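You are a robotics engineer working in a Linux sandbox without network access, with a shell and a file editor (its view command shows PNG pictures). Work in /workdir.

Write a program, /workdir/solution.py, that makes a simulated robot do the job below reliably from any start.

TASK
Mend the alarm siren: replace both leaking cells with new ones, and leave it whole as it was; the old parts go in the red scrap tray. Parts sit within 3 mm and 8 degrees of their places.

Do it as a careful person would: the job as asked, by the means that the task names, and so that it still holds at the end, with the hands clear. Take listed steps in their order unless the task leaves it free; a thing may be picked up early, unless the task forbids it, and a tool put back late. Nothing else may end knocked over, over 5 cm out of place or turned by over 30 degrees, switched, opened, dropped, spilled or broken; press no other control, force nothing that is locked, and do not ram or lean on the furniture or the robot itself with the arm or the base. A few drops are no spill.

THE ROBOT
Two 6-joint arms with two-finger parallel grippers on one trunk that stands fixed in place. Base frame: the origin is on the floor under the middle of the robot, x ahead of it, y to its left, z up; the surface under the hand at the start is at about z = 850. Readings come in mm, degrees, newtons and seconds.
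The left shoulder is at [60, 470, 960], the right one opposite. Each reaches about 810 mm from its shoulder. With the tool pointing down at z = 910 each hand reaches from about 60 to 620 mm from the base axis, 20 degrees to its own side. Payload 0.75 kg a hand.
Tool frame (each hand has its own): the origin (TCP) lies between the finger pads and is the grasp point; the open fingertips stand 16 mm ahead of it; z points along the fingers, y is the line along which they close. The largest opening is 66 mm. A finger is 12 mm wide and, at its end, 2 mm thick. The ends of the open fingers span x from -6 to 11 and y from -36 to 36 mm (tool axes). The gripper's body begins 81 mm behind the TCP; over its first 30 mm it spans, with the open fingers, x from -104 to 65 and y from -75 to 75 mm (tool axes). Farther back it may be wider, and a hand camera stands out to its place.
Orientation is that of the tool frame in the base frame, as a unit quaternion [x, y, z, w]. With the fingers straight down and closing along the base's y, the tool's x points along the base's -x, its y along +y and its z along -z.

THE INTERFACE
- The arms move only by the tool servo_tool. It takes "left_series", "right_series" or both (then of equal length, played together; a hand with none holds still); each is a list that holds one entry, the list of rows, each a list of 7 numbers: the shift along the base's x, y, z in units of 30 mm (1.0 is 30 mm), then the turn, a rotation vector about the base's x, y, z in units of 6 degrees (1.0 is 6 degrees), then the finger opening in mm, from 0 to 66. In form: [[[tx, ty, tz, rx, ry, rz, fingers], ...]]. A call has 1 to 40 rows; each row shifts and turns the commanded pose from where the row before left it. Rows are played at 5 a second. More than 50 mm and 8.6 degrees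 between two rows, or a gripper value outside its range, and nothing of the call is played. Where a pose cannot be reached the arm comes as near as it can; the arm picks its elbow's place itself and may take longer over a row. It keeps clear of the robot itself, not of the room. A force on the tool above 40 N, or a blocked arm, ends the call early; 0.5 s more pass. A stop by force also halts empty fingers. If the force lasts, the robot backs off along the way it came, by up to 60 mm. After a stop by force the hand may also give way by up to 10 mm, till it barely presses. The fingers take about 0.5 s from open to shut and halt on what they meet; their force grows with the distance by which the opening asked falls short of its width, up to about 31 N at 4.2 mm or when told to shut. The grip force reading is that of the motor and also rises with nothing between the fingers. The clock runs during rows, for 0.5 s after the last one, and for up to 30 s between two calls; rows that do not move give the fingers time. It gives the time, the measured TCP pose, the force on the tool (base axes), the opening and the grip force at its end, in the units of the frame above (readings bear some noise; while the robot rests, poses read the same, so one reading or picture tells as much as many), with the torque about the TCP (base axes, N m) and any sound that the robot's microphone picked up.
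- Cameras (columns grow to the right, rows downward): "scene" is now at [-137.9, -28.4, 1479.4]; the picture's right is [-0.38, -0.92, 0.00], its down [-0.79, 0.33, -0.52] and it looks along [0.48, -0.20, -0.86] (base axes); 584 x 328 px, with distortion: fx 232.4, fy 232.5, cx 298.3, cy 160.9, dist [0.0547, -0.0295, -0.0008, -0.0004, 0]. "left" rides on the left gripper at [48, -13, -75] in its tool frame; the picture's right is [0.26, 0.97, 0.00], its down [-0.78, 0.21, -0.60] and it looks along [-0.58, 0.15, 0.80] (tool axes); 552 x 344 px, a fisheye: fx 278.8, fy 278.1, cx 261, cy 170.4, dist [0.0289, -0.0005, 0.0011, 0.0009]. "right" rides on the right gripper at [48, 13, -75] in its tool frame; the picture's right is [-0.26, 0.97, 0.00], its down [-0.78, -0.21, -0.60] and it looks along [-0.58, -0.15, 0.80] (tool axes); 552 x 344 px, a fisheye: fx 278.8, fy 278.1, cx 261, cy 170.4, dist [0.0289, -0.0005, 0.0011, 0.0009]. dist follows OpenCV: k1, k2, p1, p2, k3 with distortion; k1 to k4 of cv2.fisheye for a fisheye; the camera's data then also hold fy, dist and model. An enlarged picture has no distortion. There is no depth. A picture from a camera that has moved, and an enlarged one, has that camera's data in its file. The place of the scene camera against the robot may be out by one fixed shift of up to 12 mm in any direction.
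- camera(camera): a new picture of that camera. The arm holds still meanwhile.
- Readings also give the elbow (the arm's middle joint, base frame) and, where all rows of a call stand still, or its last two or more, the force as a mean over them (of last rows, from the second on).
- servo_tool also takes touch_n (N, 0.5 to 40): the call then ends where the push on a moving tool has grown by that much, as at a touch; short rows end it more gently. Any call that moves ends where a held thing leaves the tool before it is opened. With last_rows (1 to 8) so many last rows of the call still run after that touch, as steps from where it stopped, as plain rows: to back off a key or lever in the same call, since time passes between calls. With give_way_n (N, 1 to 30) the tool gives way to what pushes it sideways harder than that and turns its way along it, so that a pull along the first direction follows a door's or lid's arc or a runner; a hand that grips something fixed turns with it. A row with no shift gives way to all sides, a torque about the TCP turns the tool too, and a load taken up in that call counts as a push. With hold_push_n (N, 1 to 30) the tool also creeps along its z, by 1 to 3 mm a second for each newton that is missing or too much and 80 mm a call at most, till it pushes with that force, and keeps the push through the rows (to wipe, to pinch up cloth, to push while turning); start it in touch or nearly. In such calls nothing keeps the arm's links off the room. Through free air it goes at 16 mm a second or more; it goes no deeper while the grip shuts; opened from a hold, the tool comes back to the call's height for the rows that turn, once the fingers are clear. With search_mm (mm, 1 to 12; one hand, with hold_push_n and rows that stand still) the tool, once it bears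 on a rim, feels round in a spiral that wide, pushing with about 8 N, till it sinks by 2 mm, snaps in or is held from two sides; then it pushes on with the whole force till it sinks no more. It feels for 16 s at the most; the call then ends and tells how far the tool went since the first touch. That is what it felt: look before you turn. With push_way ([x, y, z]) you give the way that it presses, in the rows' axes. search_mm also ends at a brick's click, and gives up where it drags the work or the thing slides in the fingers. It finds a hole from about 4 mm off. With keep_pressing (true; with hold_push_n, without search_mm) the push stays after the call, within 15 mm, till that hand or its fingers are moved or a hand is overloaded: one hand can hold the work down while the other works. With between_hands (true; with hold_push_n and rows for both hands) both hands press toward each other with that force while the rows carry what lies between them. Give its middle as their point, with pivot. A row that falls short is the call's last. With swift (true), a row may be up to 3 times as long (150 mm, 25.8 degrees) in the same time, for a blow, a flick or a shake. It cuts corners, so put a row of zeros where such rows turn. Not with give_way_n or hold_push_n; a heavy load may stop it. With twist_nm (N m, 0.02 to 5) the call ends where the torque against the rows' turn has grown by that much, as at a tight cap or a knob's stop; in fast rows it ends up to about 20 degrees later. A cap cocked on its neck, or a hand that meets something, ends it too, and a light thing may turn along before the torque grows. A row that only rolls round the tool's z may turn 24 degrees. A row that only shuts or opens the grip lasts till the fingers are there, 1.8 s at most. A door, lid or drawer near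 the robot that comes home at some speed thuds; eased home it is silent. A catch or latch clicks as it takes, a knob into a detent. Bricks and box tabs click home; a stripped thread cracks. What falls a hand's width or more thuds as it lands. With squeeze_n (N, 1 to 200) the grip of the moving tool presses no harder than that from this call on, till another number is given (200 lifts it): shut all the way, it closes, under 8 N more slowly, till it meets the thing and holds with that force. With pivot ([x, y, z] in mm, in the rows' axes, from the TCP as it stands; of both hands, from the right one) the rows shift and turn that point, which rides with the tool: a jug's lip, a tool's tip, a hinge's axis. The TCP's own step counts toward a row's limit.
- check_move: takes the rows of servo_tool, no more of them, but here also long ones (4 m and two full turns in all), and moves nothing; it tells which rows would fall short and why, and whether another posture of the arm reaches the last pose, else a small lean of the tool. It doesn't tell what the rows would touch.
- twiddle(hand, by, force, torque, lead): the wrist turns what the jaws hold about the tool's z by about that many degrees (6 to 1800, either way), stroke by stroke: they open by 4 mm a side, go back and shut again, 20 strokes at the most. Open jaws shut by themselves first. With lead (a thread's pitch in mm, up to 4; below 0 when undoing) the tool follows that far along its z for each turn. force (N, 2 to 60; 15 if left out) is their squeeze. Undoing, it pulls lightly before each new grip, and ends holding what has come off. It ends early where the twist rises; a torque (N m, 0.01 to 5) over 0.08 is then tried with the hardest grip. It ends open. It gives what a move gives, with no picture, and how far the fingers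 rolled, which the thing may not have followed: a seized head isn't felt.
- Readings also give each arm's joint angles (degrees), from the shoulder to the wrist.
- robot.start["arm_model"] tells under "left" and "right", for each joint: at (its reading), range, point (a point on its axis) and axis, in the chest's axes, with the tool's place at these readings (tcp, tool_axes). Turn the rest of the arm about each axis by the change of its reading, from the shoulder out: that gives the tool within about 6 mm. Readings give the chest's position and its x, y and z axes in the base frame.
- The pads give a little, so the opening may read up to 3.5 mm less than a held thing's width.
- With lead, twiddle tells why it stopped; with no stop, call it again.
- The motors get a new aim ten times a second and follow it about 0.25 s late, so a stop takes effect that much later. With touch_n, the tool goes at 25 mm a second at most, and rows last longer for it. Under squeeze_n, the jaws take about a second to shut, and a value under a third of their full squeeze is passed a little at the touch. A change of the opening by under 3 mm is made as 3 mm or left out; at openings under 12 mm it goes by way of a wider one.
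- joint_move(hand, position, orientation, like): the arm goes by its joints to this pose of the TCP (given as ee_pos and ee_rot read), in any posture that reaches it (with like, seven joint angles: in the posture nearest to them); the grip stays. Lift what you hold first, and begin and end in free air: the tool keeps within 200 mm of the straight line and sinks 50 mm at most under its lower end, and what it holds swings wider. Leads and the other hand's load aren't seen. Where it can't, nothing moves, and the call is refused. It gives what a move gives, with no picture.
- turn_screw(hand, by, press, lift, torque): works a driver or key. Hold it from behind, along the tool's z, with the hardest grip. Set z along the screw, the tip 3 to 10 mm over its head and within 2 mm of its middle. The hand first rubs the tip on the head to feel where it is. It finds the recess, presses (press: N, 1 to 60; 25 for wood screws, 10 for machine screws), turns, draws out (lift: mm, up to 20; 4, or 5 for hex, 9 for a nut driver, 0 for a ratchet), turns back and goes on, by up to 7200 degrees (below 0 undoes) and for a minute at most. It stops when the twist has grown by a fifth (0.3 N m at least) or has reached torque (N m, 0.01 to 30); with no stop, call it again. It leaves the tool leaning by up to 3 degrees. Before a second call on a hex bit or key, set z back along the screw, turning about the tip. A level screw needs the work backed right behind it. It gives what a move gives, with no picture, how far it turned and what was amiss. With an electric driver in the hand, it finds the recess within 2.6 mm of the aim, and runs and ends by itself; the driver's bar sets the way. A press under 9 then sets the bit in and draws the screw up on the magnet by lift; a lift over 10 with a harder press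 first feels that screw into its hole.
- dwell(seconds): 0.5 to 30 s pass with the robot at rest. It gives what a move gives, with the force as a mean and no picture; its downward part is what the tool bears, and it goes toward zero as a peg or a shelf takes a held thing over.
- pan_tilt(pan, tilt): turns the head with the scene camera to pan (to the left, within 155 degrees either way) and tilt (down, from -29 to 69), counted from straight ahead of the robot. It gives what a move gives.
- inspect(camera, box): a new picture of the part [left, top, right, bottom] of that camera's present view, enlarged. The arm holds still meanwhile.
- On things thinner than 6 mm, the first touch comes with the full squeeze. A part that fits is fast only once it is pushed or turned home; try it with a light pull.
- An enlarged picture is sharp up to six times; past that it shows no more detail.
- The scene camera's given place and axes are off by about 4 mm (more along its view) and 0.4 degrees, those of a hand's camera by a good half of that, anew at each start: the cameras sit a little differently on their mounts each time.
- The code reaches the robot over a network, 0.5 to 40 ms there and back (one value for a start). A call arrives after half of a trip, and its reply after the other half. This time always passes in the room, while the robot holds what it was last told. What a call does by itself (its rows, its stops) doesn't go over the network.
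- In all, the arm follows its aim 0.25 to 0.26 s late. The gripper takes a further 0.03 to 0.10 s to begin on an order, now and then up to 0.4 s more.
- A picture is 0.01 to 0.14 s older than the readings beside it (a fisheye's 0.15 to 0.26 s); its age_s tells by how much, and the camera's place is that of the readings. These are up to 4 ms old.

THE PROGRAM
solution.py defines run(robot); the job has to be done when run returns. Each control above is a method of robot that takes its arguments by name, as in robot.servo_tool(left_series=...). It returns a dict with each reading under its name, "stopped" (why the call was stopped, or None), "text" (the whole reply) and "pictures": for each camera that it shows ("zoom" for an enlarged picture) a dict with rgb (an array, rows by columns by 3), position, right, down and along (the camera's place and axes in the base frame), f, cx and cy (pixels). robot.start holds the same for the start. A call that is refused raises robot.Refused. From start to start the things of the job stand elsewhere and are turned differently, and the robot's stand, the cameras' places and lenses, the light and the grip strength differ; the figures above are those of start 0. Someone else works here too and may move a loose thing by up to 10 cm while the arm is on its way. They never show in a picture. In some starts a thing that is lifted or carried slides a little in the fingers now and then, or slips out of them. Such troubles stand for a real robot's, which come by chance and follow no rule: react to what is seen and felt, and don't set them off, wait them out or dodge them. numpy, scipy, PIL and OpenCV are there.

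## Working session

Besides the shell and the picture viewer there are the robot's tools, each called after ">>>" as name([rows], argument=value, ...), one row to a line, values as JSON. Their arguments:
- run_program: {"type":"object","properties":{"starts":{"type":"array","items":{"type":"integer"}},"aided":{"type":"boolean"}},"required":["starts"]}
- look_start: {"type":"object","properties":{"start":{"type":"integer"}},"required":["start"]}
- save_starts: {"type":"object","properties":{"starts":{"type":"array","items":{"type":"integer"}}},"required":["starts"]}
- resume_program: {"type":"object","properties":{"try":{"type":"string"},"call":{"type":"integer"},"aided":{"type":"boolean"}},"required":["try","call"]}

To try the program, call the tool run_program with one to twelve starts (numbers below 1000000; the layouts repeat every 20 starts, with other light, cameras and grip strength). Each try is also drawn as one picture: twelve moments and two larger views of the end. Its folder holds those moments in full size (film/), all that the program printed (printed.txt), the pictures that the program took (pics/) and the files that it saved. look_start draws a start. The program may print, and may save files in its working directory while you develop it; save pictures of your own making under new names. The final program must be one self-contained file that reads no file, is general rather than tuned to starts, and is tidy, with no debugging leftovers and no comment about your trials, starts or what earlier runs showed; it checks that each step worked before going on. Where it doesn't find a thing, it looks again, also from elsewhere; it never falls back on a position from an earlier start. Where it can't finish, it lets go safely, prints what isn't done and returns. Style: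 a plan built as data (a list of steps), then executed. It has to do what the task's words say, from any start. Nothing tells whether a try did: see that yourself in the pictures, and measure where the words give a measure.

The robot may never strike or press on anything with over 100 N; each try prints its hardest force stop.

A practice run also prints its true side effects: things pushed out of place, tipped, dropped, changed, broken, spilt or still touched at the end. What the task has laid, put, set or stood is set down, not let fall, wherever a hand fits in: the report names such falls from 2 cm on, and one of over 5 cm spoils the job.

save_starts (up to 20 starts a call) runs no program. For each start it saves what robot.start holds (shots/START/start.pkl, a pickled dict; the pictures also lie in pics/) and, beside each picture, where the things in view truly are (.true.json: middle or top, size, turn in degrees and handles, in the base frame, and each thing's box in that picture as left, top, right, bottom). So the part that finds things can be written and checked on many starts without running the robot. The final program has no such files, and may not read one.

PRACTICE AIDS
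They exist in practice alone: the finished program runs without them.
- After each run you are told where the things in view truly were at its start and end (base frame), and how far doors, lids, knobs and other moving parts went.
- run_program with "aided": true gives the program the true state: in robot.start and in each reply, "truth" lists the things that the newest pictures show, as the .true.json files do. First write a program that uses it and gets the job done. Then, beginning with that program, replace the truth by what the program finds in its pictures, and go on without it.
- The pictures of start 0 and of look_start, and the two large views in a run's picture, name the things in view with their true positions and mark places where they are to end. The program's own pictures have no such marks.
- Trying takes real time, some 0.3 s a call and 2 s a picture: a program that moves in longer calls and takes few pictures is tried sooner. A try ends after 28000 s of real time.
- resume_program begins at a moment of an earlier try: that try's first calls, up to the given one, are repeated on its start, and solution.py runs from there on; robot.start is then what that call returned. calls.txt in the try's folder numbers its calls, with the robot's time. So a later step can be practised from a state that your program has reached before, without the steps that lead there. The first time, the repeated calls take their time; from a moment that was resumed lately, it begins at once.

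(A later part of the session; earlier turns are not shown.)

View /tmp/m.png

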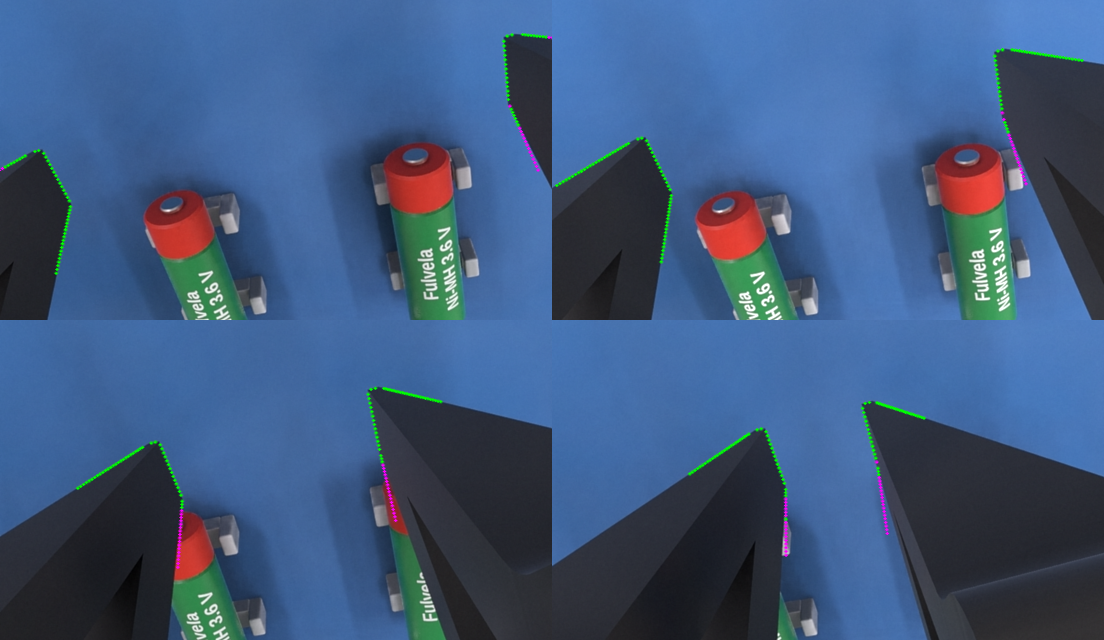

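```bash
cd /workdir; ls -la; ls runs; cat eng.py
```

```text
total 116
drwxr-xr-x  6 agent agent  4096 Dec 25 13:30 .
drwxr-xr-x 22 root  root   4096 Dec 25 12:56 ..
-rw-r--r--  1 agent agent   693 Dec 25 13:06 a1.py
-rw-r--r--  1 agent agent  1514 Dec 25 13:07 a2.py
-rw-r--r--  1 agent agent   781 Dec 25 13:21 a3.py
-rw-r--r--  1 agent agent   408 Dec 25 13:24 a4.py
-rw-r--r--  1 agent agent   457 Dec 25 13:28 a5.py
-rw-r--r--  1 agent agent  2155 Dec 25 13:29 a6.py
-rw-r--r--  1 agent agent   868 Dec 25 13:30 a7.py
-rw-r--r--  1 agent agent  2222 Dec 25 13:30 a8.py
-rw-r--r--  1 agent agent  4991 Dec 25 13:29 ana.py
-rw-r--r--  1 agent agent  4312 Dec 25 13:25 arm.py
-rw-r--r--  1 agent agent  4958 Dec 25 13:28 eng.py
-rw-r--r--  1 agent agent  1941 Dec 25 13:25 exp.py
-rw-r--r--  1 agent agent  1351 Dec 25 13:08 exp2lib.py
-rw-r--r--  1 agent agent  1643 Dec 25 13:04 explib.py
-rw-r--r--  1 agent agent  1051 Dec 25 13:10 kin.py
-rw-r--r--  1 agent agent   692 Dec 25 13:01 mont.py
drwxr-xr-x  2 agent agent  4096 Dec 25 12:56 pics
drwxr-xr-x 12 agent agent  4096 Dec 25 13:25 runs
drwxr-xr-x 22 agent agent  4096 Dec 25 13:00 shots
-rw-r--r--  1 agent agent 12643 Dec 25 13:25 solution.py
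drwxr-xr-x  3 agent agent  4096 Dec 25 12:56 start0
002_start0
003_start0
004_start0
005_start0
006_start0
007_start0
008_start0
009_start0
010_start0
011_start0
import cv2, numpy as np
from scipy.spatial.transform import Rotation as Rot
def frame(R=np.eye(3), t=(0,0,0)):
    M=np.eye(4); M[:3,:3]=R; M[:3,3]=t; return M
def rot(axis,deg): return Rot.from_euler(axis,deg,degrees=True).as_matrix()
def inv(M): return frame(M[:3,:3].T,-M[:3,:3].T@M[:3,3])
def apply(M,P): return np.asarray(P,float)@M[:3,:3].T+M[:3,3]
LIGHT,YELLOW,RED,GREEN,BLUE=range(5)
class View:
    def __init__(s,pic):
        s.pic=pic; s.f=pic['f']; s.c=np.array([pic['cx'],pic['cy']])
        u,_,v=np.linalg.svd(np.array([pic['right'],pic['down'],pic['along']]).T)
        s.pose=frame(u@v,pic['position'])
        im=cv2.GaussianBlur(pic['rgb'].astype(np.float32),(0,0),0.8)
        s.im=im; s.h,s.w=im.shape[:2]
    def project(s,P):
        return P[...,:2]/np.maximum(P[...,2:],1)*s.f+s.c
    def sample(s,uv):
        uv=uv.astype(np.float32)
        return cv2.remap(s.im,uv[...,0],uv[...,1],cv2.INTER_LINEAR,borderMode=cv2.BORDER_REPLICATE)
def feat(c):
    r,g,b=np.moveaxis(np.log(c+12),-1,0)
    return np.stack([(r+g+b)/3,np.minimum(r,g)-b,r-np.maximum(g,b),g-np.maximum(r,b),b-r],-1)
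def line(a,b,out,kind,sign=1,step=1.5,trim=1.0):
    a,b=np.array(a,float),np.array(b,float); L=np.linalg.norm(b-a); t=(b-a)/L
    n=max(2,int((L-2*trim)/step)+1); P=a+np.linspace(trim,L-trim,n)[:,None]*t
    return np.hstack([P,np.tile([*t,*out,kind,sign],(n,1))])
def rectangle(x0,x1,y0,y1,z,kind,sign=1,**k):
    return np.vstack([line((x0,y0,z),(x1,y0,z),(0,-1,0),kind,sign,**k),line((x0,y1,z),(x1,y1,z),(0,1,0),kind,sign,**k),
                      line((x0,y0,z),(x0,y1,z),(-1,0,0),kind,sign,**k),line((x1,y0,z),(x1,y1,z),(1,0,0),kind,sign,**k)])
def normals(view,M,E):
    P=apply(M,E[:,:3]); uv=view.project(P)
    t=view.project(apply(M,E[:,:3]+0.1*E[:,3:6]))-uv; o=view.project(apply(M,E[:,:3]+0.1*E[:,6:9]))-uv
    n=np.stack([t[:,1],-t[:,0]],1); n/=np.linalg.norm(n,axis=1,keepdims=True)+1e-9
    n*=np.where((n*o).sum(1)<0,-1,1)[:,None]
    return uv,n
def find_edges(view,M,E,reach,w=3,least=0.12):
    uv,n=normals(view,M,E)
    k=np.arange(-reach-w-1,reach+w+2)
    C=view.sample(uv[:,None]+k[None,:,None]*n[:,None])
    F=feat(C)[np.arange(len(E)),:,E[:,9].astype(int)]*E[:,10:11]
    m=len(k); idx=np.arange(w,m-w)
    step=sum(F[:,idx-j]-F[:,idx+j] for j in range(1,w+1))/w
    peak=(step[:,1:-1]>=step[:,:-2])&(step[:,1:-1]>step[:,2:])
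    sc=np.where(peak,step[:,1:-1],0)*np.exp(-0.5*(k[idx][1:-1]/(reach*1.0))**2)
    j=sc.argmax(1)+w+1; i=np.arange(len(E)); strength=step[i,j-w]
    a,b=C[i,j-w],C[i,j+w]; d=a-b
    win=C[i[:,None],j[:,None]+np.arange(-w+1,w)]
    frac=np.clip(((win-b[:,None])*d[:,None]).sum(-1)/((d*d).sum(-1)[:,None]+1e-6),0,1)
    off=k[j]-w+0.5+frac.sum(1)
    q=uv+off[:,None]*n
    inside=(uv>3).all(1)&(uv[:,0]<view.w-4)&(uv[:,1]<view.h-4)
    ok=inside&(strength>least)&(sc.max(1)>0)
    return q,n,ok,inside
def moved(M,x): return M@frame(Rot.from_rotvec(x[3:]).as_matrix(),x[:3])
def fit(view,M,model,reaches=(24,14,8,5,3),sig=(15,15,15,.15,.15,.15)):
    M0=M; x=np.zeros(6); W=np.diag(1/np.array(sig,float)**2)
    for reach in reaches:
        M=moved(M0,x); E=model(inv(M)[:3,3]); q,n,ok,inside=find_edges(view,M,E,reach)
        res=lambda x:((view.project(apply(moved(M0,x),E[:,:3]))-q)*n).sum(1)
        for it in range(6):
            r=res(x); J=np.stack([(res(x+d)-r)/1e-4 for d in np.eye(6)*1e-4],1)
            s=max(reach*0.5*0.7**it,0.6); w=ok/(1+(r/s)**2)**2/(4*s*s)
            x=x-np.linalg.solve(J.T@(J*w[:,None])+W,J.T@(w*r)+W@x)
    r=res(x); good=ok&(abs(r)<1.2)
    return moved(M0,x),dict(E=E,q=q,n=n,ok=ok,good=good,inside=inside,r=r,score=good.sum()/max(1,inside.sum()),cov=np.linalg.inv(J.T@(J*w[:,None])+W))
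def box(x0,x1,y0,y1,z0,z1,kind,sign=1,step=1.5,trim=0.8):
    """edges with the normals of the two faces that meet there"""
    lo,hi=np.array([x0,y0,z0],float),np.array([x1,y1,z1],float); out=[]; I=np.eye(3)
    for k in range(3):
        i,j=(k+1)%3,(k+2)%3
        if hi[k]-lo[k]<2*trim+0.5: continue
        for si in(-1,1):
            for sj in(-1,1):
                a=np.where(si*I[i]+sj*I[j]>0,hi,lo); b=np.where(I[k]>0,hi,a)
                E=line(a,b,si*I[i]+sj*I[j],kind,sign,step,trim)
                out.append(np.hstack([E,np.tile([*(si*I[i]),*(sj*I[j])],(len(E),1))]))
    return np.vstack(out)
def flat(E): return np.hstack([E,np.tile([0,0,1,0,0,-1],(len(E),1))])
def circle(x,y,z,r,kind,sign=1,n=16):
    a=np.linspace(0,2*np.pi,n,endpoint=False); c,s=np.cos(a),np.sin(a); o=0*a
    return flat(np.stack([x+r*c,y+r*s,z+o,-s,c,o,c,s,o,kind+o,sign+o],1))
def outline(E,eye):
    d=eye-E[:,:3]
    return (d*E[:,11:14]).sum(1)*(d*E[:,14:17]).sum(1)<0
def hidden(P,eye,solids):
    d=eye-P; d=np.where(abs(d)<1e-6,1e-6,d); h=np.zeros(len(P),bool)
    for b in solids:
        b=np.reshape(b,(3,2)); t0,t1=(b[:,0]+.3-P)/d,(b[:,1]-.3-P)/d
        near,far=np.minimum(t0,t1).max(1),np.maximum(t0,t1).min(1)
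        h|=(near<far)&(far>0)
    return h
```

```bash
cd /workdir; cat explib.py kin.py arm.py exp.py; cat ana.py mont.py
```

```text
import numpy as np, time, pickle
from scipy.spatial.transform import Rotation as Rot
np.set_printoptions(precision=2,suppress=True,linewidth=200)
def pose(r,h): return np.array(r[h+'_ee_pos']),Rot.from_quat(r[h+'_ee_rot'])
DOWN=Rot.from_quat([0,1,0,0])
def yaw(a): return Rot.from_euler('z',a,degrees=True)*DOWN
def rx(a): return Rot.from_euler('x',a,degrees=True)
def ry(a): return Rot.from_euler('y',a,degrees=True)
class X:
    def __init__(s,robot):
        s.r=robot; s.cmd={h:pose(robot.start,h) for h in('left','right')}; s.log=[]; s.last=robot.start; s.g={'left':66,'right':66}
    def go(s,h,p,R=None,g=None,n=None,still=1,**k):
        p0,R0=s.cmd[h]; R=R0 if R is None else R; g=s.g[h] if g is None else g; s.g[h]=g
        d=np.array(p)-p0; w=(R*R0.inv()).as_rotvec(degrees=True)
        n=n or int(max(1,np.ceil(np.linalg.norm(d)/20),np.ceil(np.linalg.norm(w)/6)))
        rows=[[*(d/n/30),*(w/n/6),g]]*n+[[0]*6+[g]]*still
        r=s.r.servo_tool(**{h+'_series':[rows]},**k); s.last=r
        s.cmd[h]=(np.array(p,float),R)
        pm,Rm=pose(r,h)
        print(h,'t',r['time'],'cmd',np.array(p),'err',pm-p,(Rm*R.inv()).as_rotvec(degrees=True),'F',r[h+'_wrist_force'],'gap',r[h+'_finger_gap'],r[h+'_grip_force'],r['stopped'])
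        return r
    def shot(s,cam,box=None,tag=''):
        r=s.r.camera(camera=cam) if box is None else s.r.inspect(camera=cam,box=box)
        p=list(r['pictures'].values())[0]
        s.log.append(dict(cam=cam,box=box,tag=tag,pic=p,read={k:v for k,v in s.last.items() if k not in('pictures','truth')},truth=r.get('truth')))
        return p
    def save(s): pickle.dump(s.log,open('log.pkl','wb'))
JOINTS=[0,1,3,4,5,6]
class Kin:
    def __init__(s,start,h):
        m=start['arm_model'][h]; s.at=np.array(m['at'])[JOINTS]; s.pt=np.array(m['point'])[JOINTS]
        a=np.array(m['axis'])[JOINTS]; s.ax=a/np.linalg.norm(a,axis=1,keepdims=True)
        s.chest=frame(np.eye(3),start['chest position'])
        u,_,v=np.linalg.svd(np.array(m['tool_axes']).T); s.tool=frame(u@v,m['tcp'])
    def fk(s,q):
        M=s.chest; A=[];P=[]
        for a,p,d in zip(s.ax,s.pt,np.radians(q-s.at)):
            A.append(M[:3,:3]@a); P.append(apply(M,p))
            R=Rot.from_rotvec(a*d).as_matrix(); M=M@frame(R,p-R@p)
        M=M@s.tool; A=np.array(A)
        J=np.vstack([np.radians(np.cross(A,M[:3,3]-np.array(P))).T,A.T])
        return M,J
    def ik(s,M,q):
        q=np.array(q,float)
        for i in range(20):
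            N,J=s.fk(q); e=gap(M,N); q=q+np.clip(np.linalg.solve(J,e),-15,15)
            if abs(e).max()<1e-4: break
        return q
def gap(A,B): return np.r_[A[:3,3]-B[:3,3],Rot.from_matrix(A[:3,:3]@B[:3,:3].T).as_rotvec(degrees=True)]
def blend(A,B,t):
    e=gap(B,A)*t
    return frame(Rot.from_rotvec(e[3:],degrees=True).as_matrix()@A[:3,:3],A[:3,3]+e[:3])
class Arm:
    def __init__(s,robot,side):
        s.robot,s.side=robot,side; s.kin=Kin(robot.start,side); s.q=s.kin.at.copy()
        s.take(robot.start); s.cmd=s.read.copy(); s.c=s.q.copy()
        s.mid=np.zeros(6); s.half=np.array([.34,.6,.2,.1,.15,.25]); s.way=np.zeros(6)
        s.dR=np.eye(3); s.dp=np.zeros(3); s.opening=66; s.log=[]
    def take(s,r):
        s.r=r; s.read=frame(Rot.from_quat(r[s.side+'_ee_rot']).as_matrix(),r[s.side+'_ee_pos'])
        s.q=s.kin.ik(s.read,np.array(r[s.side+'_joint angles'])[JOINTS]); s.gap=r[s.side+'_finger_gap']
    @property
    def pose(s): return frame(s.dR@s.read[:3,:3],s.read[:3,3]+s.dp)
    def as_read(s,M): return frame(s.dR.T@M[:3,:3],M[:3,3]-s.dp)
    def play(s,aims,still=2,**k):
        rows=[]
        for c in aims:
            N=s.kin.fk(c)[0]; e=gap(N,s.cmd); n=int(max(1,np.ceil(np.linalg.norm(e[:3])/48),np.ceil(np.linalg.norm(e[3:])/8.4)))
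            rows+=[[*(e[:3]/30/n),*(e[3:]/6/n),s.opening]]*n; s.cmd=N; s.c=np.array(c)
        rows+=[[0]*6+[s.opening]]*still
        for i in range(0,len(rows),40):
            r=s.robot.servo_tool(**{s.side+'_series':[rows[i:i+40]]},**k); s.take(r)
            if r['stopped']: print('STOPPED',r['stopped'],r['text']); break
        s.log.append((s.c.copy(),s.q.copy(),r.get(s.side+'_mean force'),r[s.side+'_ft_torque'],s.kin.fk(s.q)[1]))
        return r
    def move(s,goal,step=20,learn=True,still=2):
        B=s.as_read(goal); A=s.read; e=gap(B,A)
        n=int(max(1,np.ceil(np.linalg.norm(e[:3])/step),np.ceil(np.linalg.norm(e[3:])/6)))
        q=s.q; q0=q.copy(); at=q.copy(); c=s.c.copy(); way=np.zeros(6); aims=[]; lead0=s.c-s.q
        for i in range(1,n+1):
            q=s.kin.ik(blend(A,B,i/n),q); d=q-at; go=abs(d)>LEAST
            way=np.where(go,np.sign(d),way); at=np.where(go,q,at)
            c=np.where(go,q+s.mid+way*s.half,c); aims.append(c)
        r=s.play(aims,still)
        if learn:
            lead=s.c-s.q; rate=np.where(abs(s.q-q0)>3,1,0.6)
            s.mid=np.where(way!=0,s.mid+rate*(lead-way*s.half-s.mid),s.mid)
        return r
    def settle(s,goal,tol=0.5,tries=6,step=20,ztol=None,atol=0.6):
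        for i in range(tries):
            e=gap(goal,s.pose)
            if np.linalg.norm(e[:2])<tol and abs(e[2])<(ztol or 2*tol) and np.linalg.norm(e[3:])<atol: break
            s.move(goal,step)
            if VERB: print('    ',s.side,'t',s.r['time'],'err',gap(s.pose,goal))
        return i
    def force(s): return np.array(s.r.get(s.side+'_mean force') or s.r[s.side+'_wrist_force'])
    def lead(s,F,T=(0,0,0)):
        J=s.kin.fk(s.q)[1]
        return np.degrees((np.degrees(J[:3].T)@F/1000+J[3:].T@T)/KP)
    def look(s,W,E,box=[120,0,400,280],first=False,tag='',sig=(15,15,15,.15,.15,.15)):
        p=shot(s.robot,s.side,box,tag,s); v=View(p); mount=inv(s.read)@v.pose
        M,info=fit(v,inv(s.pose@mount)@W,(lambda c:E) if not callable(E) else E,reaches=(40,24,14,8,5,3) if first else (14,8,5,3),sig=sig)
        Tt=W@inv(M)@inv(mount)
        s.dR=Tt[:3,:3]@s.read[:3,:3].T; s.dp=Tt[:3,3]-s.read[:3,3]
        print('   look',s.side,'score',round(info['score'],2),'dp',s.dp,'dR',Rot.from_matrix(s.dR).as_rotvec(degrees=True),'true',Tt[:3,3])
        SHOTS[-1]['M']=M
    def grip(s,opening,still=4,**k):
        s.opening=opening; return s.play([],still,**k)
LEAST=np.array([.05,.06,.06,.15,.15,.3])
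VERB=True
DOWNM=np.diag([-1.,1,-1])

KP=np.array([50,190,250,35,70,15.])
SHOTS=[]
def shot(robot,cam,box=None,tag='',arm=None):
    r=robot.camera(camera=cam) if box is None else robot.inspect(camera=cam,box=box)
    p=list(r['pictures'].values())[0]
    SHOTS.append(dict(cam=cam,box=box,tag=tag,pic=p,truth=r.get('truth'),read=arm and arm.read,pose=arm and arm.pose,gap=arm and arm.gap))
    return p
def truth(r=None):
    t=(r.get('truth') if r else SHOTS[-1]['truth']) or []
    return [(x['name'][-10:],x['centre'],x.get('yaw'),x.get('tilt')) for x in t if 'centre' in x and ('cell' in x['name'] or x['name'] in('siren cover','alarm siren base'))]
COVER=np.vstack([rectangle(-60,-28,-20,20,34,LIGHT),rectangle(28,60,-9,9,34,YELLOW)])
def tool(W,p,tilt,turn):
    return W@frame(rot('y',tilt)@rot('z',turn)@DOWNM,p)
def heard(r): return [l for l in r['text'].split('\n') if 'heard' in l]
def run(robot):
    global VERB
    VERB=False
    L,R=Arm(robot,'left'),Arm(robot,'right')
    robot.pan_tilt(pan=0,tilt=55)
    W=frame(rot('z',-90),[317,-30,858])
    R.move(tool(W,[130,0,150],20,0))
    L.settle(tool(W,[-20,0,110],-30,180),tol=3,atol=2)
    L.look(W,COVER,first=True)
    L.opening=50
    L.settle(tool(W,[-84,0,60],-30,180),tol=1.5,atol=1)
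    L.look(W,COVER)
    L.settle(tool(W,[-84,0,20],-30,180),tol=1.5,atol=1)
    L.grip(0); print(L.gap)
    c0=L.c.copy()
    for F in (4,8):
        L.play([c0+L.lead(np.array([0,0,-F]))],4); print(F,L.force(),L.r['left_ft_torque'],L.pose[:3,3],L.c-L.q)
    R.dp=np.array([-4,10,-6.])
    R.settle(tool(W,[10,0,90],20,0),tol=3,atol=2)
    R.look(W,COVER,first=True)
    R.settle(tool(W,[0,0,55],20,0),tol=1,atol=1)
    R.look(W,COVER)
    R.settle(tool(W,[0,0,31],20,0),tol=1.5,atol=1)
    R.grip(0); print(R.gap)
    c0=R.c.copy(); z0=R.pose[2,3]
    for F in range(1,22):
        r=R.play([c0+R.lead(np.array([0,0,F]))],2); print(F,R.force(),R.pose[:3,3],heard(r))
        if R.pose[2,3]-z0>8: break
    R.move(tool(W,[0,0,80],20,0))
    R.move(tool(W,[40,72,80],20,0))
    R.settle(tool(W,[40,72,26],20,0),tol=1.5,atol=1)
    R.move(tool(W,[40,72,17],20,0),step=3)
    R.grip(66)
    R.move(tool(W,[40,72,90],20,0))
    L.play([c0 for c0 in [L.q+L.mid]]); L.grip(50)
    L.move(tool(W,[-84,0,70],-30,180))
    shot(robot,'left',[120,0,400,280],arm=L)
    L.move(tool(W,[-250,0,180],-10,180))
    shot(robot,'scene',[260,125,330,160]); print(truth())
    for p,t,a in [([0,0,90],0,90),([30,0,60],0,90),([30,-15,50],0,90),([20,0,90],20,0),([45,0,55],20,0),([35,13,40],10,0),([0,0,70],0,180),([30,0,50],0,180),([30,0,60],0,135)]:
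        R.move(tool(W,p,t,a),still=3)
        shot(robot,'right',[120,0,400,280],arm=R)
    print(SHOTS[-1]['truth'])
    pickle.dump((SHOTS,L.log,R.log),open('log.pkl','wb'))
import pickle,numpy as np,cv2,json
from scipy.spatial.transform import Rotation as Rot
from scipy.optimize import least_squares
from scipy.ndimage import map_coordinates
np.set_printoptions(precision=2,suppress=True,linewidth=200)
def load(run): return pickle.load(open(f'/workdir/runs/{run}/log.pkl','rb'))
def K(p): return np.array([[p['f'],0,p['cx']],[0,p['f'],p['cy']],[0,0,1.]])
def T(R,t):
    M=np.eye(4); M[:3,:3]=R; M[:3,3]=t; return M
def camT(p):
    R=np.array([p['right'],p['down'],p['along']]).T
    u,_,v=np.linalg.svd(R); return T(u@v,p['position'])
def proj(p,M,X):
    Y=np.asarray(X,float)@M[:3,:3].T+M[:3,3]
    return Y[...,:2]/Y[...,2:]*p['f']+[p['cx'],p['cy']]
def pnp(p,X,uv,M0=None):
    X=np.array(X,float);uv=np.array(uv,float)
    if M0 is None:
        ok,r,t=cv2.solvePnP(X,uv,K(p),None,flags=cv2.SOLVEPNP_SQPNP)
        x0=np.r_[r.ravel(),t.ravel()]
    else: x0=np.r_[Rot.from_matrix(M0[:3,:3]).as_rotvec(),M0[:3,3]]
    f=lambda x:(proj(p,T(Rot.from_rotvec(x[:3]).as_matrix(),x[3:]),X)-uv).ravel()
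    s=least_squares(f,x0); return T(Rot.from_rotvec(s.x[:3]).as_matrix(),s.x[3:]),np.sqrt(np.mean(s.fun**2))
def rect(p,M,z,x0,x1,y0,y1,s=6,grid=10,gain=1.0):
    xs=np.arange(x0,x1,1/s); ys=np.arange(y1,y0,-1/s)
    X,Y=np.meshgrid(xs,ys); uv=proj(p,M,np.stack([X,Y,0*X+z],-1)).astype(np.float32)
    im=cv2.remap(p['rgb'],uv[...,0],uv[...,1],cv2.INTER_CUBIC)[:,:,::-1].copy()
    if gain!=1: im=(255*(im/255.)**(1/gain)).astype(np.uint8)
    if grid:
        for x in np.arange(np.ceil(x0/grid)*grid,x1,grid):
            for y in np.arange(np.ceil(y0/grid)*grid,y1,grid):
                cv2.circle(im,(int(round((x-x0)*s)),int(round((y1-y)*s))),1,(255,0,255),-1)
            cv2.putText(im,str(int(x)),(int((x-x0)*s)-8,10),0,0.35,(0,255,255),1)
        for y in np.arange(np.ceil(y0/grid)*grid,y1,grid): cv2.putText(im,str(int(y)),(0,int((y1-y)*s)+4),0,0.35,(0,255,255),1)
    return im
def draw(view,M,info,s=1):
    import eng
    im=cv2.resize(view.pic['rgb'][:,:,::-1],None,fx=s,fy=s,interpolation=cv2.INTER_CUBIC)
    uv=view.project(eng.apply(M,info['E'][:,:3]))
    for u,g in zip(uv,info['good']):
        if abs(u).max()<3000: cv2.circle(im,tuple(((u+.5)*s*16-8).astype(int)),16,(0,255,0) if g else (255,0,255),-1,cv2.LINE_AA,4)
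    return im
def grid(ims,cols,scale=1):
    h=max(i.shape[0] for i in ims); w=max(i.shape[1] for i in ims); rows=(len(ims)+cols-1)//cols
    M=np.zeros((rows*h,cols*w,3),np.uint8)
    for k,i in enumerate(ims):
        r,c=divmod(k,cols); M[r*h:r*h+i.shape[0],c*w:c*w+i.shape[1]]=i
    return cv2.resize(M,None,fx=scale,fy=scale,interpolation=cv2.INTER_AREA) if scale!=1 else M
def plot(series,w=480,h=300,title=''):
    im=np.full((h,w,3),255,np.uint8)
    xs=np.concatenate([np.asarray(s[0],float) for s in series]); ys=np.concatenate([np.asarray(s[1],float) for s in series])
    x0,x1,y0,y1=xs.min(),xs.max()+1e-9,ys.min(),ys.max()+1e-9
    cols=[(200,0,0),(0,0,220),(0,150,0),(150,0,150),(0,140,200),(0,0,0)]
    for s,c in zip(series,cols*5):
        P=np.stack([40+(np.asarray(s[0])-x0)/(x1-x0)*(w-50),h-20-(np.asarray(s[1])-y0)/(y1-y0)*(h-40)],1).astype(np.int32)
        cv2.polylines(im,[P],False,c,1,cv2.LINE_AA)
        for p in P: cv2.circle(im,tuple(p),2,c,-1)
    for t,p in [(f'{y1:.2f}',(0,24)),(f'{y0:.2f}',(0,h-20)),(f'{x0:.2f}',(40,h-4)),(f'{x1:.2f}',(w-50,h-4)),(title,(60,12))]: cv2.putText(im,t,p,0,.4,(0,0,0),1)
    return im
def bundle(views,Ms,model,p,fixed=(),rounds=4,first=(14,8,5,3),sig=(8,8,4,.02,.02,.04),vis=None):
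    """model(p, eye) -> all edges (fixed count), vis(E, eye, p) -> mask"""
    import eng
    names=list(p); 
    for rnd in range(rounds):
        infos=[];Es=[]
        for i,v in enumerate(views):
            def mod(e):
                E=model(p,e); mod.m=vis(E,e,p); mod.e=e; return E[mod.m]
            Ms[i],I=eng.fit(v,Ms[i],mod,reaches=first if rnd==0 else (5,3),sig=sig)
            if rnd<2:
                I['q'],I['n'],I['ok'],_=eng.find_edges(v,Ms[i],I['E'],6)
            infos.append(I)
            dE=[]
            for k in names:
                q=dict(p); q[k]+=1e-6; dE.append((model(q,mod.e)[mod.m,:3]-I['E'][:,:3])/1e-6)
            Es.append(np.array(dE))
        n=len(names); pw=np.array([100 if k in fixed else 1.0 for k in names])
        def f(x):
            out=[x[:n]*pw]
            for i,v in enumerate(views):
                I=infos[i]; P=I['E'][:,:3]+np.tensordot(x[:n],Es[i],1)
                out.append(((v.project(eng.apply(eng.moved(Ms[i],x[n+6*i:][:6]),P))-I['q'])*I['n']).sum(1)[I['ok']])
            return np.concatenate(out)
        s=least_squares(f,np.zeros(n+6*len(views)),loss='cauchy',f_scale=1.5 if rnd<2 else 0.4,max_nfev=25,x_scale='jac')
        for k,d in zip(names,s.x): p[k]+=d
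        Ms[:]=[eng.moved(M,s.x[n+6*i:][:6]) for i,M in enumerate(Ms)]
        print('med',np.median(abs(s.fun)).round(3),[round(I['score'],2) for I in infos])
    print({k:round(float(v),2) for k,v in p.items()})
    return infos
import sys,cv2,numpy as np
def mont(files,out,cols=2,scale=1.0):
    ims=[cv2.imread(f) for f in files]
    h=max(i.shape[0] for i in ims); w=max(i.shape[1] for i in ims)
    rows=(len(ims)+cols-1)//cols
    M=np.zeros((rows*h,cols*w,3),np.uint8)
    for k,(i,f) in enumerate(zip(ims,files)):
        r,c=divmod(k,cols)
        i=i.copy(); cv2.putText(i,f.split('/')[-1][:-4],(3,14),0,0.45,(0,255,255),1)
        M[r*h:r*h+i.shape[0],c*w:c*w+i.shape[1]]=i
    if scale!=1: M=cv2.resize(M,None,fx=scale,fy=scale,interpolation=cv2.INTER_CUBIC if scale>1 else cv2.INTER_AREA)
    cv2.imwrite(out,M)
if __name__=='__main__':
    mont(sys.argv[4:],sys.argv[1],int(sys.argv[2]),float(sys.argv[3]))
```

```bash
cd /workdir; cat a6.py a8.py a7.py; ls runs/011_start0 runs/011_start0/pics; cat runs/011_start0/printed.txt | cut -c1-1500 | tail -30
```

```text
from ana import *
from eng import *
S,LL,RL=load('011_start0')
W=frame(rot('z',-90),[317,-30,858])
p=dict(cx=65,cy=29,cz=12,c0=0,pz=5.5,px=53,py=10,pa=3.7,pw=.95,m0=-19,m1=-12,my=14,mw=1,r0=-50,r1=-34,ry0=-18,ry1=-2,rz=18,kx=-45,ky=11,kz=19,kr=5,
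 a0=44,a1=46,ay=14,aw=6,az=23.6,s0=-10,s1=-8,sz=23.6,t1=89,ty=13,tz=1.8,hx=79,hr=3.2,b0=-95,by=14,bz=24)
def model(p,e):
    g=type('o',(),p); E=[box(-g.cx,g.cx,-g.cy,g.cy,g.c0,g.cz,BLUE,-1,step=2.7)]
    for s in(-1,1):
        y=s*g.py
        for d in(-1,1):
            for e in (-1,1):
                E+=[flat(line((g.px+d*g.pw,y+e*g.pw,g.pz),(g.px+d*g.pa,y+e*g.pw,g.pz),(0,e,0),LIGHT,trim=.7)),flat(line((g.px+e*g.pw,y+d*g.pw,g.pz),(g.px+e*g.pw,y+d*g.pa,g.pz),(e,0,0),LIGHT,trim=.7))]
        E+=[flat(rectangle(g.m0,g.m1,s*g.my-g.mw,s*g.my+g.mw,g.pz,LIGHT,trim=.7))]
        E+=[box(g.a0,g.a1,s*g.ay-g.aw,s*g.ay+g.aw,19,g.az,RED,trim=.6),box(g.s0,g.s1,s*g.ay-g.aw,s*g.ay+g.aw,19,g.sz,GREEN,-1,trim=.6)]
    E+=[box(g.r0,g.r1,g.ry0,g.ry1,g.pz,g.rz,YELLOW),circle(g.kx,g.ky,g.kz,g.kr,BLUE),box(65,g.t1,-g.ty,g.ty,0,g.tz,BLUE,-1),circle(g.hx,0,g.tz,g.hr,BLUE),box(g.b0,-65,-g.by,g.by,0,g.bz,BLUE,-1)]
    return np.vstack(E)
def vis(E,e,p):
    sol=[(-7,43,7,21,10,24),(-7,43,-21,-7,10,24),(-65,65,-29,-26,0,12),(-65,65,26,29,0,12),(-65,-62,-29,29,0,12),(62,65,-29,29,0,12),(-65,65,-29,29,0,2),(-95,-65,-14,14,0,24),(44.3,45.7,8,20,6,23),(44.3,45.7,-20,-8,6,23),(-9.7,-8.3,8,20,6,23),(-9.7,-8.3,-20,-8,6,23),(-50,-34,-17.5,-2.5,7,17)]
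    return outline(E,e)&~hidden(E[:,:3],e,sol)
ks=[4,6,7,8,9,10,11,12,13,14]
views=[View(S[k]['pic']) for k in ks]; Ms=[]
for k,v in zip(ks,views):
    l=S[k]; M=inv(l['pose']@inv(l['read'])@v.pose)@W
    E=model(p,0)
    best=max((fit(v,M@frame(t=(dx,dy,0)),lambda e:E[vis(E,e,p)],reaches=(24,14,8,5,3),sig=(5,5,3,.01,.01,.03)) for dx in(-6,0,6) for dy in (0,)),key=lambda r:r[1]['score'])
    Ms.append(best[0])
I=bundle(views,Ms,model,p,fixed=("cx","cy","cz"),vis=vis,rounds=6,first=(5,3))
pickle.dump(Ms,open('/tmp/Ms.pkl','wb'))
cv2.imwrite('/tmp/m.png',grid([draw(v,M,i) for v,M,i in list(zip(views,Ms,I))[:9:1] if True][:9:2]+[draw(views[5],Ms[5],I[5])],3,.9))
from ana import *
from eng import *
L=load('004_start0')
Z=[l for l in L if l['box']==[160,60,360,260]][:4]
def model(p,g):
    w,t,ka,kb,m=p[:5]; E=[]
    for s in(-1,1):
        y=s*g/2; Ln=14
        E+=[line((-w,y,16),(w,y,16),(0,-s,1),BLUE,-1,step=.6,trim=.6),line((-w,y,16),(-w-ka*Ln,y,16-Ln),(-1,-s,0),BLUE,-1,step=.6,trim=.6),
            line((w,y+s*t,16),(w+kb*Ln,y+s*(t+m*Ln),16-Ln),(1,s,0),BLUE,-1,step=10,trim=.6) if 0 else
            np.vstack([line((w+kb*a,y+s*(t+m*a),16-a),(w+kb*(a+1),y+s*(t+m*(a+1)),15-a),(1,s,1),BLUE,-1,step=5,trim=.25) for a in range(1,Ln)]),
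            line((w,y,16),(w,y+s*t,16),(1,0,1),BLUE,-1,step=5,trim=.5)]
    return E
def E_(p,g):
    out=[]
    for e,n in zip(model(p,g),[14,20,26,2]*2):
        a,b=e[0],e[-1]; out.append(a+np.linspace(0,1,n)[:,None]*(b-a))
    return np.vstack(out)
p=np.array([5.3,1.6,.3,.3,.35,-.6,1.8,1.2])
V=[View(l['pic']) for l in Z]; G=[l['read']['right_finger_gap'] for l in Z]
mounts=[inv(frame(Rot.from_quat(l['read']['right_ee_rot']).as_matrix(),l['read']['right_ee_pos']))@v.pose for l,v in zip(Z,V)]
mount=frame(Rot.from_matrix([m[:3,:3] for m in mounts]).mean().as_matrix(),np.mean([m[:3,3] for m in mounts],0)); print(mount)
for reach in(16,8,5,3):
    M=inv(frame(t=p[5:8])@mount); Q=[find_edges(v,M,E_(p,g),reach) for v,g in zip(V,G)]
    def f(p):
        M=inv(frame(t=p[5:8])@mount)
        return np.concatenate([((v.project(apply(M,E_(p,g)[:,:3]))-q[0])*q[1]).sum(1)[q[2]] for v,g,q in zip(V,G,Q)]+[[(p[2]-p[3])*20]])
    s=least_squares(f,p,loss='cauchy',f_scale=reach/6); p=s.x; print(p.round(3).tolist(),np.median(abs(s.fun)))
print((frame(t=p[5:8])@mount)[:3,3])
ims=[]
for v,g,q in zip(V,G,Q):
    E=E_(p,g); r=((v.project(apply(M,E[:,:3]))-q[0])*q[1]).sum(1); ims.append(draw(v,M,dict(E=E,good=q[2]&(abs(r)<.7)))[80:400])
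cv2.imwrite('/tmp/m.png',grid(ims,2))
for i in range(0,20,2):
    s=pickle.load(open(f'shots/{i}/start.pkl','rb')); o=[]
    for h in('left','right'):
        v=View(s['pictures'][h]); m=inv(frame(Rot.from_quat(s[h+'_ee_rot']).as_matrix(),s[h+'_ee_pos']))@v.pose
        o+=[m[:3,3].round(1),m[:3,2].round(3).tolist(),s['pictures'][h]['f'],s['pictures'][h]['cx'],s['pictures'][h]['cy']]
    print(i,*o)
from ana import *
from eng import *
L=load('004_start0')
Z=[l for l in L if l['box']==[160,60,360,260]]
ims=[]
for l in Z:
    v=View(l['pic']); r=l['read']; Rd=frame(Rot.from_quat(r['right_ee_rot']).as_matrix(),r['right_ee_pos']); M=inv(v.pose)@Rd
    g=r['right_finger_gap']; print(g,inv(M)[:3,3])
    for s in(-1,1):
        P=np.array([[0,s*g/2,16],[5,s*g/2,16],[-5,s*g/2,16],[0,s*g/2,0]]); uv=v.project(apply(M,P))
        im=(255*(l['pic']['rgb'][:,:,::-1]/255.)**.6).astype(np.uint8)
        c=np.round(uv[0]).astype(int); k=3
        A=np.array([[k,0,-k*c[0]+150],[0,k,-k*c[1]+130]],float); im=cv2.warpAffine(im,A,(300,360),flags=cv2.INTER_CUBIC)
        for u in uv: cv2.circle(im,tuple((A@[*u,1]).astype(int)),2,(0,0,255),-1)
        cv2.putText(im,str(c),(0,12),0,.4,(0,255,255))
        ims.append(im)
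cv2.imwrite('/tmp/m.png',grid(ims[0::2]+ims[1::2],5))
runs/011_start0:
calls.txt
film
film.png
log.pkl
pics
printed.txt
solution.py

runs/011_start0/pics:
000_left.json
000_left.png
000_right.json
000_right.png
000_scene.json
000_scene.png
005_zoom.json
005_zoom.png
009_zoom.json
009_zoom.png
017_zoom.json
017_zoom.png
020_zoom.json
020_zoom.png
059_zoom.json
059_zoom.png
061_zoom.json
061_zoom.png
064_zoom.json
064_zoom.png
066_zoom.json
066_zoom.png
068_zoom.json
068_zoom.png
071_zoom.json
071_zoom.png
073_zoom.json
073_zoom.png
075_zoom.json
075_zoom.png
078_zoom.json
078_zoom.png
080_zoom.json
080_zoom.png
082_zoom.json
082_zoom.png
   look left score 1.0 dp [4.15 6.   4.52] dR [-1.07  4.04  3.33] true [320.25  -1.3  967.72]
   look left score 1.0 dp [5.35 4.67 5.  ] dR [-1.01  4.47  3.91] true [318.05  52.57 918.4 ]
27.5
4 [0.97 0.46 8.11] [-0.05, 0.3, -0.07] [317.35  55.07 878.2 ] [-0.32  1.37  0.04  2.68  0.35 -3.39]
8 [ 1.07  0.64 12.56] [-0.16, 0.27, 0.04] [317.35  55.07 878.2 ] [-0.33  1.97  0.31  2.37  0.58 -3.45]
   look right score 1.0 dp [-3.67 10.21 -2.92] dR [ 1.49 -1.98  0.95] true [319.03 -37.69 953.28]
   look right score 0.99 dp [-3.37 10.13 -3.03] dR [ 1.66 -1.97  0.93] true [317.43 -29.27 914.37]
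57.5
1 [0.51 0.02 4.48] [316.23 -29.27 890.27] []
2 [ 0.33 -0.6   3.52] [316.23 -29.17 890.27] []
3 [-0.71 -1.39  0.33] [316.23 -29.17 890.27] []
4 [-0.44 -1.43  0.15] [316.23 -29.17 890.27] []
5 [-0.31 -1.93 -0.44] [316.23 -29.17 890.27] []
6 [-0.32 -1.35 -2.26] [316.13 -29.27 890.27] []
7 [-0.46 -1.64 -2.67] [316.13 -29.17 890.27] []
8 [-0.98 -2.33 -6.39] [316.13 -29.17 890.37] []
9 [ 1.75  1.17 -5.37] [316.13 -29.17 890.27] []
10 [ 0.26 -0.36 -6.4 ] [316.13 -29.17 890.27] []
11 [ 0.71 -0.3  -7.28] [316.03 -29.17 890.27] []
12 [-0.73 -3.54 -5.93] [316.53 -28.77 892.27] ['heard: pop']
13 [ 1.19 -1.72 -3.57] [316.73 -28.67 892.67] []
14 [-1.23 -3.87 -3.22] [316.63 -28.67 892.87] []
15 [-0.02 -2.52 -3.41] [317.13 -28.07 894.67] []
16 [ 0.3  -3.25 -5.05] [317.43 -28.07 895.07] []
17 [ 0.91 -1.6  -4.36] [317.93 -28.17 896.47] []
18 [-0.99 -4.83 -5.52] [318.03 -28.17 896.87] []
19 [ 0.7  -2.98 -4.81] [319.13 -28.07 899.27] []
[('green cell', [292.0, -165.0, 870.0], -90.0, 9), ('green cell', [348.0, -165.0, 870.0], -90.0, 9), ('iren cover', [391.0, -71.0, 875.0], -90.0, 0), ('aking cell', [303.0, -48.0, 875.0], -90.0, 0), ('aking cell', [331.0, -48.0, 875.0], -90.0, 0), ('siren base', [317.0, -27.0, 870.0], -90.0, 0)]
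[{'name': 'new green cell', 'centre': [292.0, -165.0, 870.0], 'size': [50.0, 14.0, 14.0], 'yaw': -90.0, 'tilt': 9, 'foot_top_z': [862.0, 878.0]}, {'name': 'new green cell', 'centre': [348.0, -165.0, 870.0], 'size': [50.0, 14.0, 14.0], 'yaw': -90.0, 'tilt': 9, 'foot_top_z': [862.0, 878.0]}, {'name': 'siren cover', 'centre': [391.0, -71.0, 875.0], 'size': [130.0, 58.0, 34.0], 'yaw': -90.0, 'tilt': 0, 'foot_top_z': [858.0, 892.0]}, {'name': 'leaking cell', 'centre': [303.0, -48.0, 875.0], 'size': [50.0, 14.0, 14.0], 'yaw': -90.0, 'tilt': 0, 'foot_top_z': [868.0, 882.0]}, {'name': 'leaking cell', 'centre': [331.0, -48.0, 875.0], 'size': [50.0, 14.0, 14.0], 'yaw': -90.0, 'tilt': 0, 'foot_top_z': [868.0, 882.0]}, {'name': 'red scrap tray', 'top': [337.0, 155.0, 862.0], 'size': [90.0, 120.0], 'yaw': -90.0}, {'name': 'narrow blue kit board', 'centre': [325.0, -40.0, 858.0], 'size': [520.0, 190.0, 17.0], 'yaw': -90.0, 'tilt': 0, 'foot_top_z': [850.0, 867.0]}, {'name': 'alarm siren base', 'centre': [317.0, -27.0, 870.0], 'size': [184.0, 58.0, 24.0], 'yaw': -90.0, 'tilt': 0, 'foot_top_z': [858.0, 882.0]}, {'name': 'red scrap tray', 'centre': [337.0, 155.0, 869.0], 'size': [100.0, 130.0, 22.0], 'yaw': -90.0, 'tilt': 0, 'foot_top_z': [858.0, 880.0]}, {'name': 'pliers', 'centre': [513.0, -109.0, 858.0], 'size': [173.0, 40.0, 16.0], 'yaw': -70.0, 'tilt': 1, 'foot_top_z': [848.0, 867.0], 'handles': [[506.0, -68.0, 857.0]]}, {'name': 'preheater power key', 'centre': [520.0, 0.0, 876.0], 'hand
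```

View /workdir/start0/pics/000_scene.png

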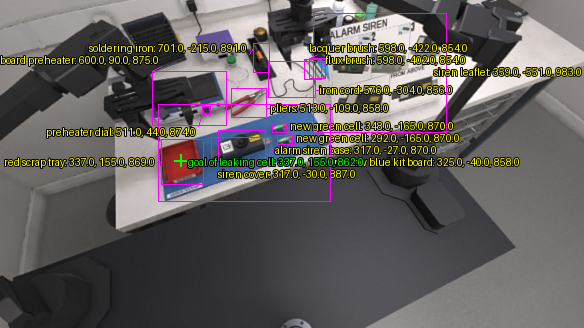

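```bash
cd /workdir; python mont.py /tmp/m.png 3 0.9 runs/011_start0/pics/{059,064,066,071,073,078}_zoom.png; python - <<'E'
import cv2
a=cv2.imread('/tmp/m.png'); cv2.imwrite('/tmp/m.png',(255*(a/255.)**.7).astype('uint8'))
E
ls pics; ls runs/00[2-5]*/pics | head -80
```

```text
runs/002_start0/pics:
000_left.json
000_left.png
000_right.json
000_right.png
000_scene.json
000_scene.png
001_zoom.json
001_zoom.png
002_zoom.json
002_zoom.png
003_zoom.json
003_zoom.png
004_zoom.json
004_zoom.png
005_zoom.json
005_zoom.png
006_zoom.json
006_zoom.png
007_zoom.json
007_zoom.png

runs/003_start0/pics:
000_left.json
000_left.png
000_right.json
000_right.png
000_scene.json
000_scene.png
052_right.json
052_right.png
053_zoom.json
053_zoom.png
055_right.json
055_right.png
056_zoom.json
056_zoom.png
059_right.json
059_right.png
060_zoom.json
060_zoom.png

runs/004_start0/pics:
000_left.json
000_left.png
000_right.json
000_right.png
000_scene.json
000_scene.png
005_right.json
005_right.png
006_zoom.json
006_zoom.png
008_right.json
008_right.png
009_zoom.json
009_zoom.png
012_right.json
012_right.png
013_zoom.json
013_zoom.png
015_right.json
015_right.png
016_zoom.json
016_zoom.png
018_right.json
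018_right.png
019_zoom.json
019_zoom.png
022_right.json
022_right.png
023_zoom.json
023_zoom.png
026_right.json
026_right.png
027_zoom.json
027_zoom.png
029_right.json
029_right.png
030_zoom.json
```

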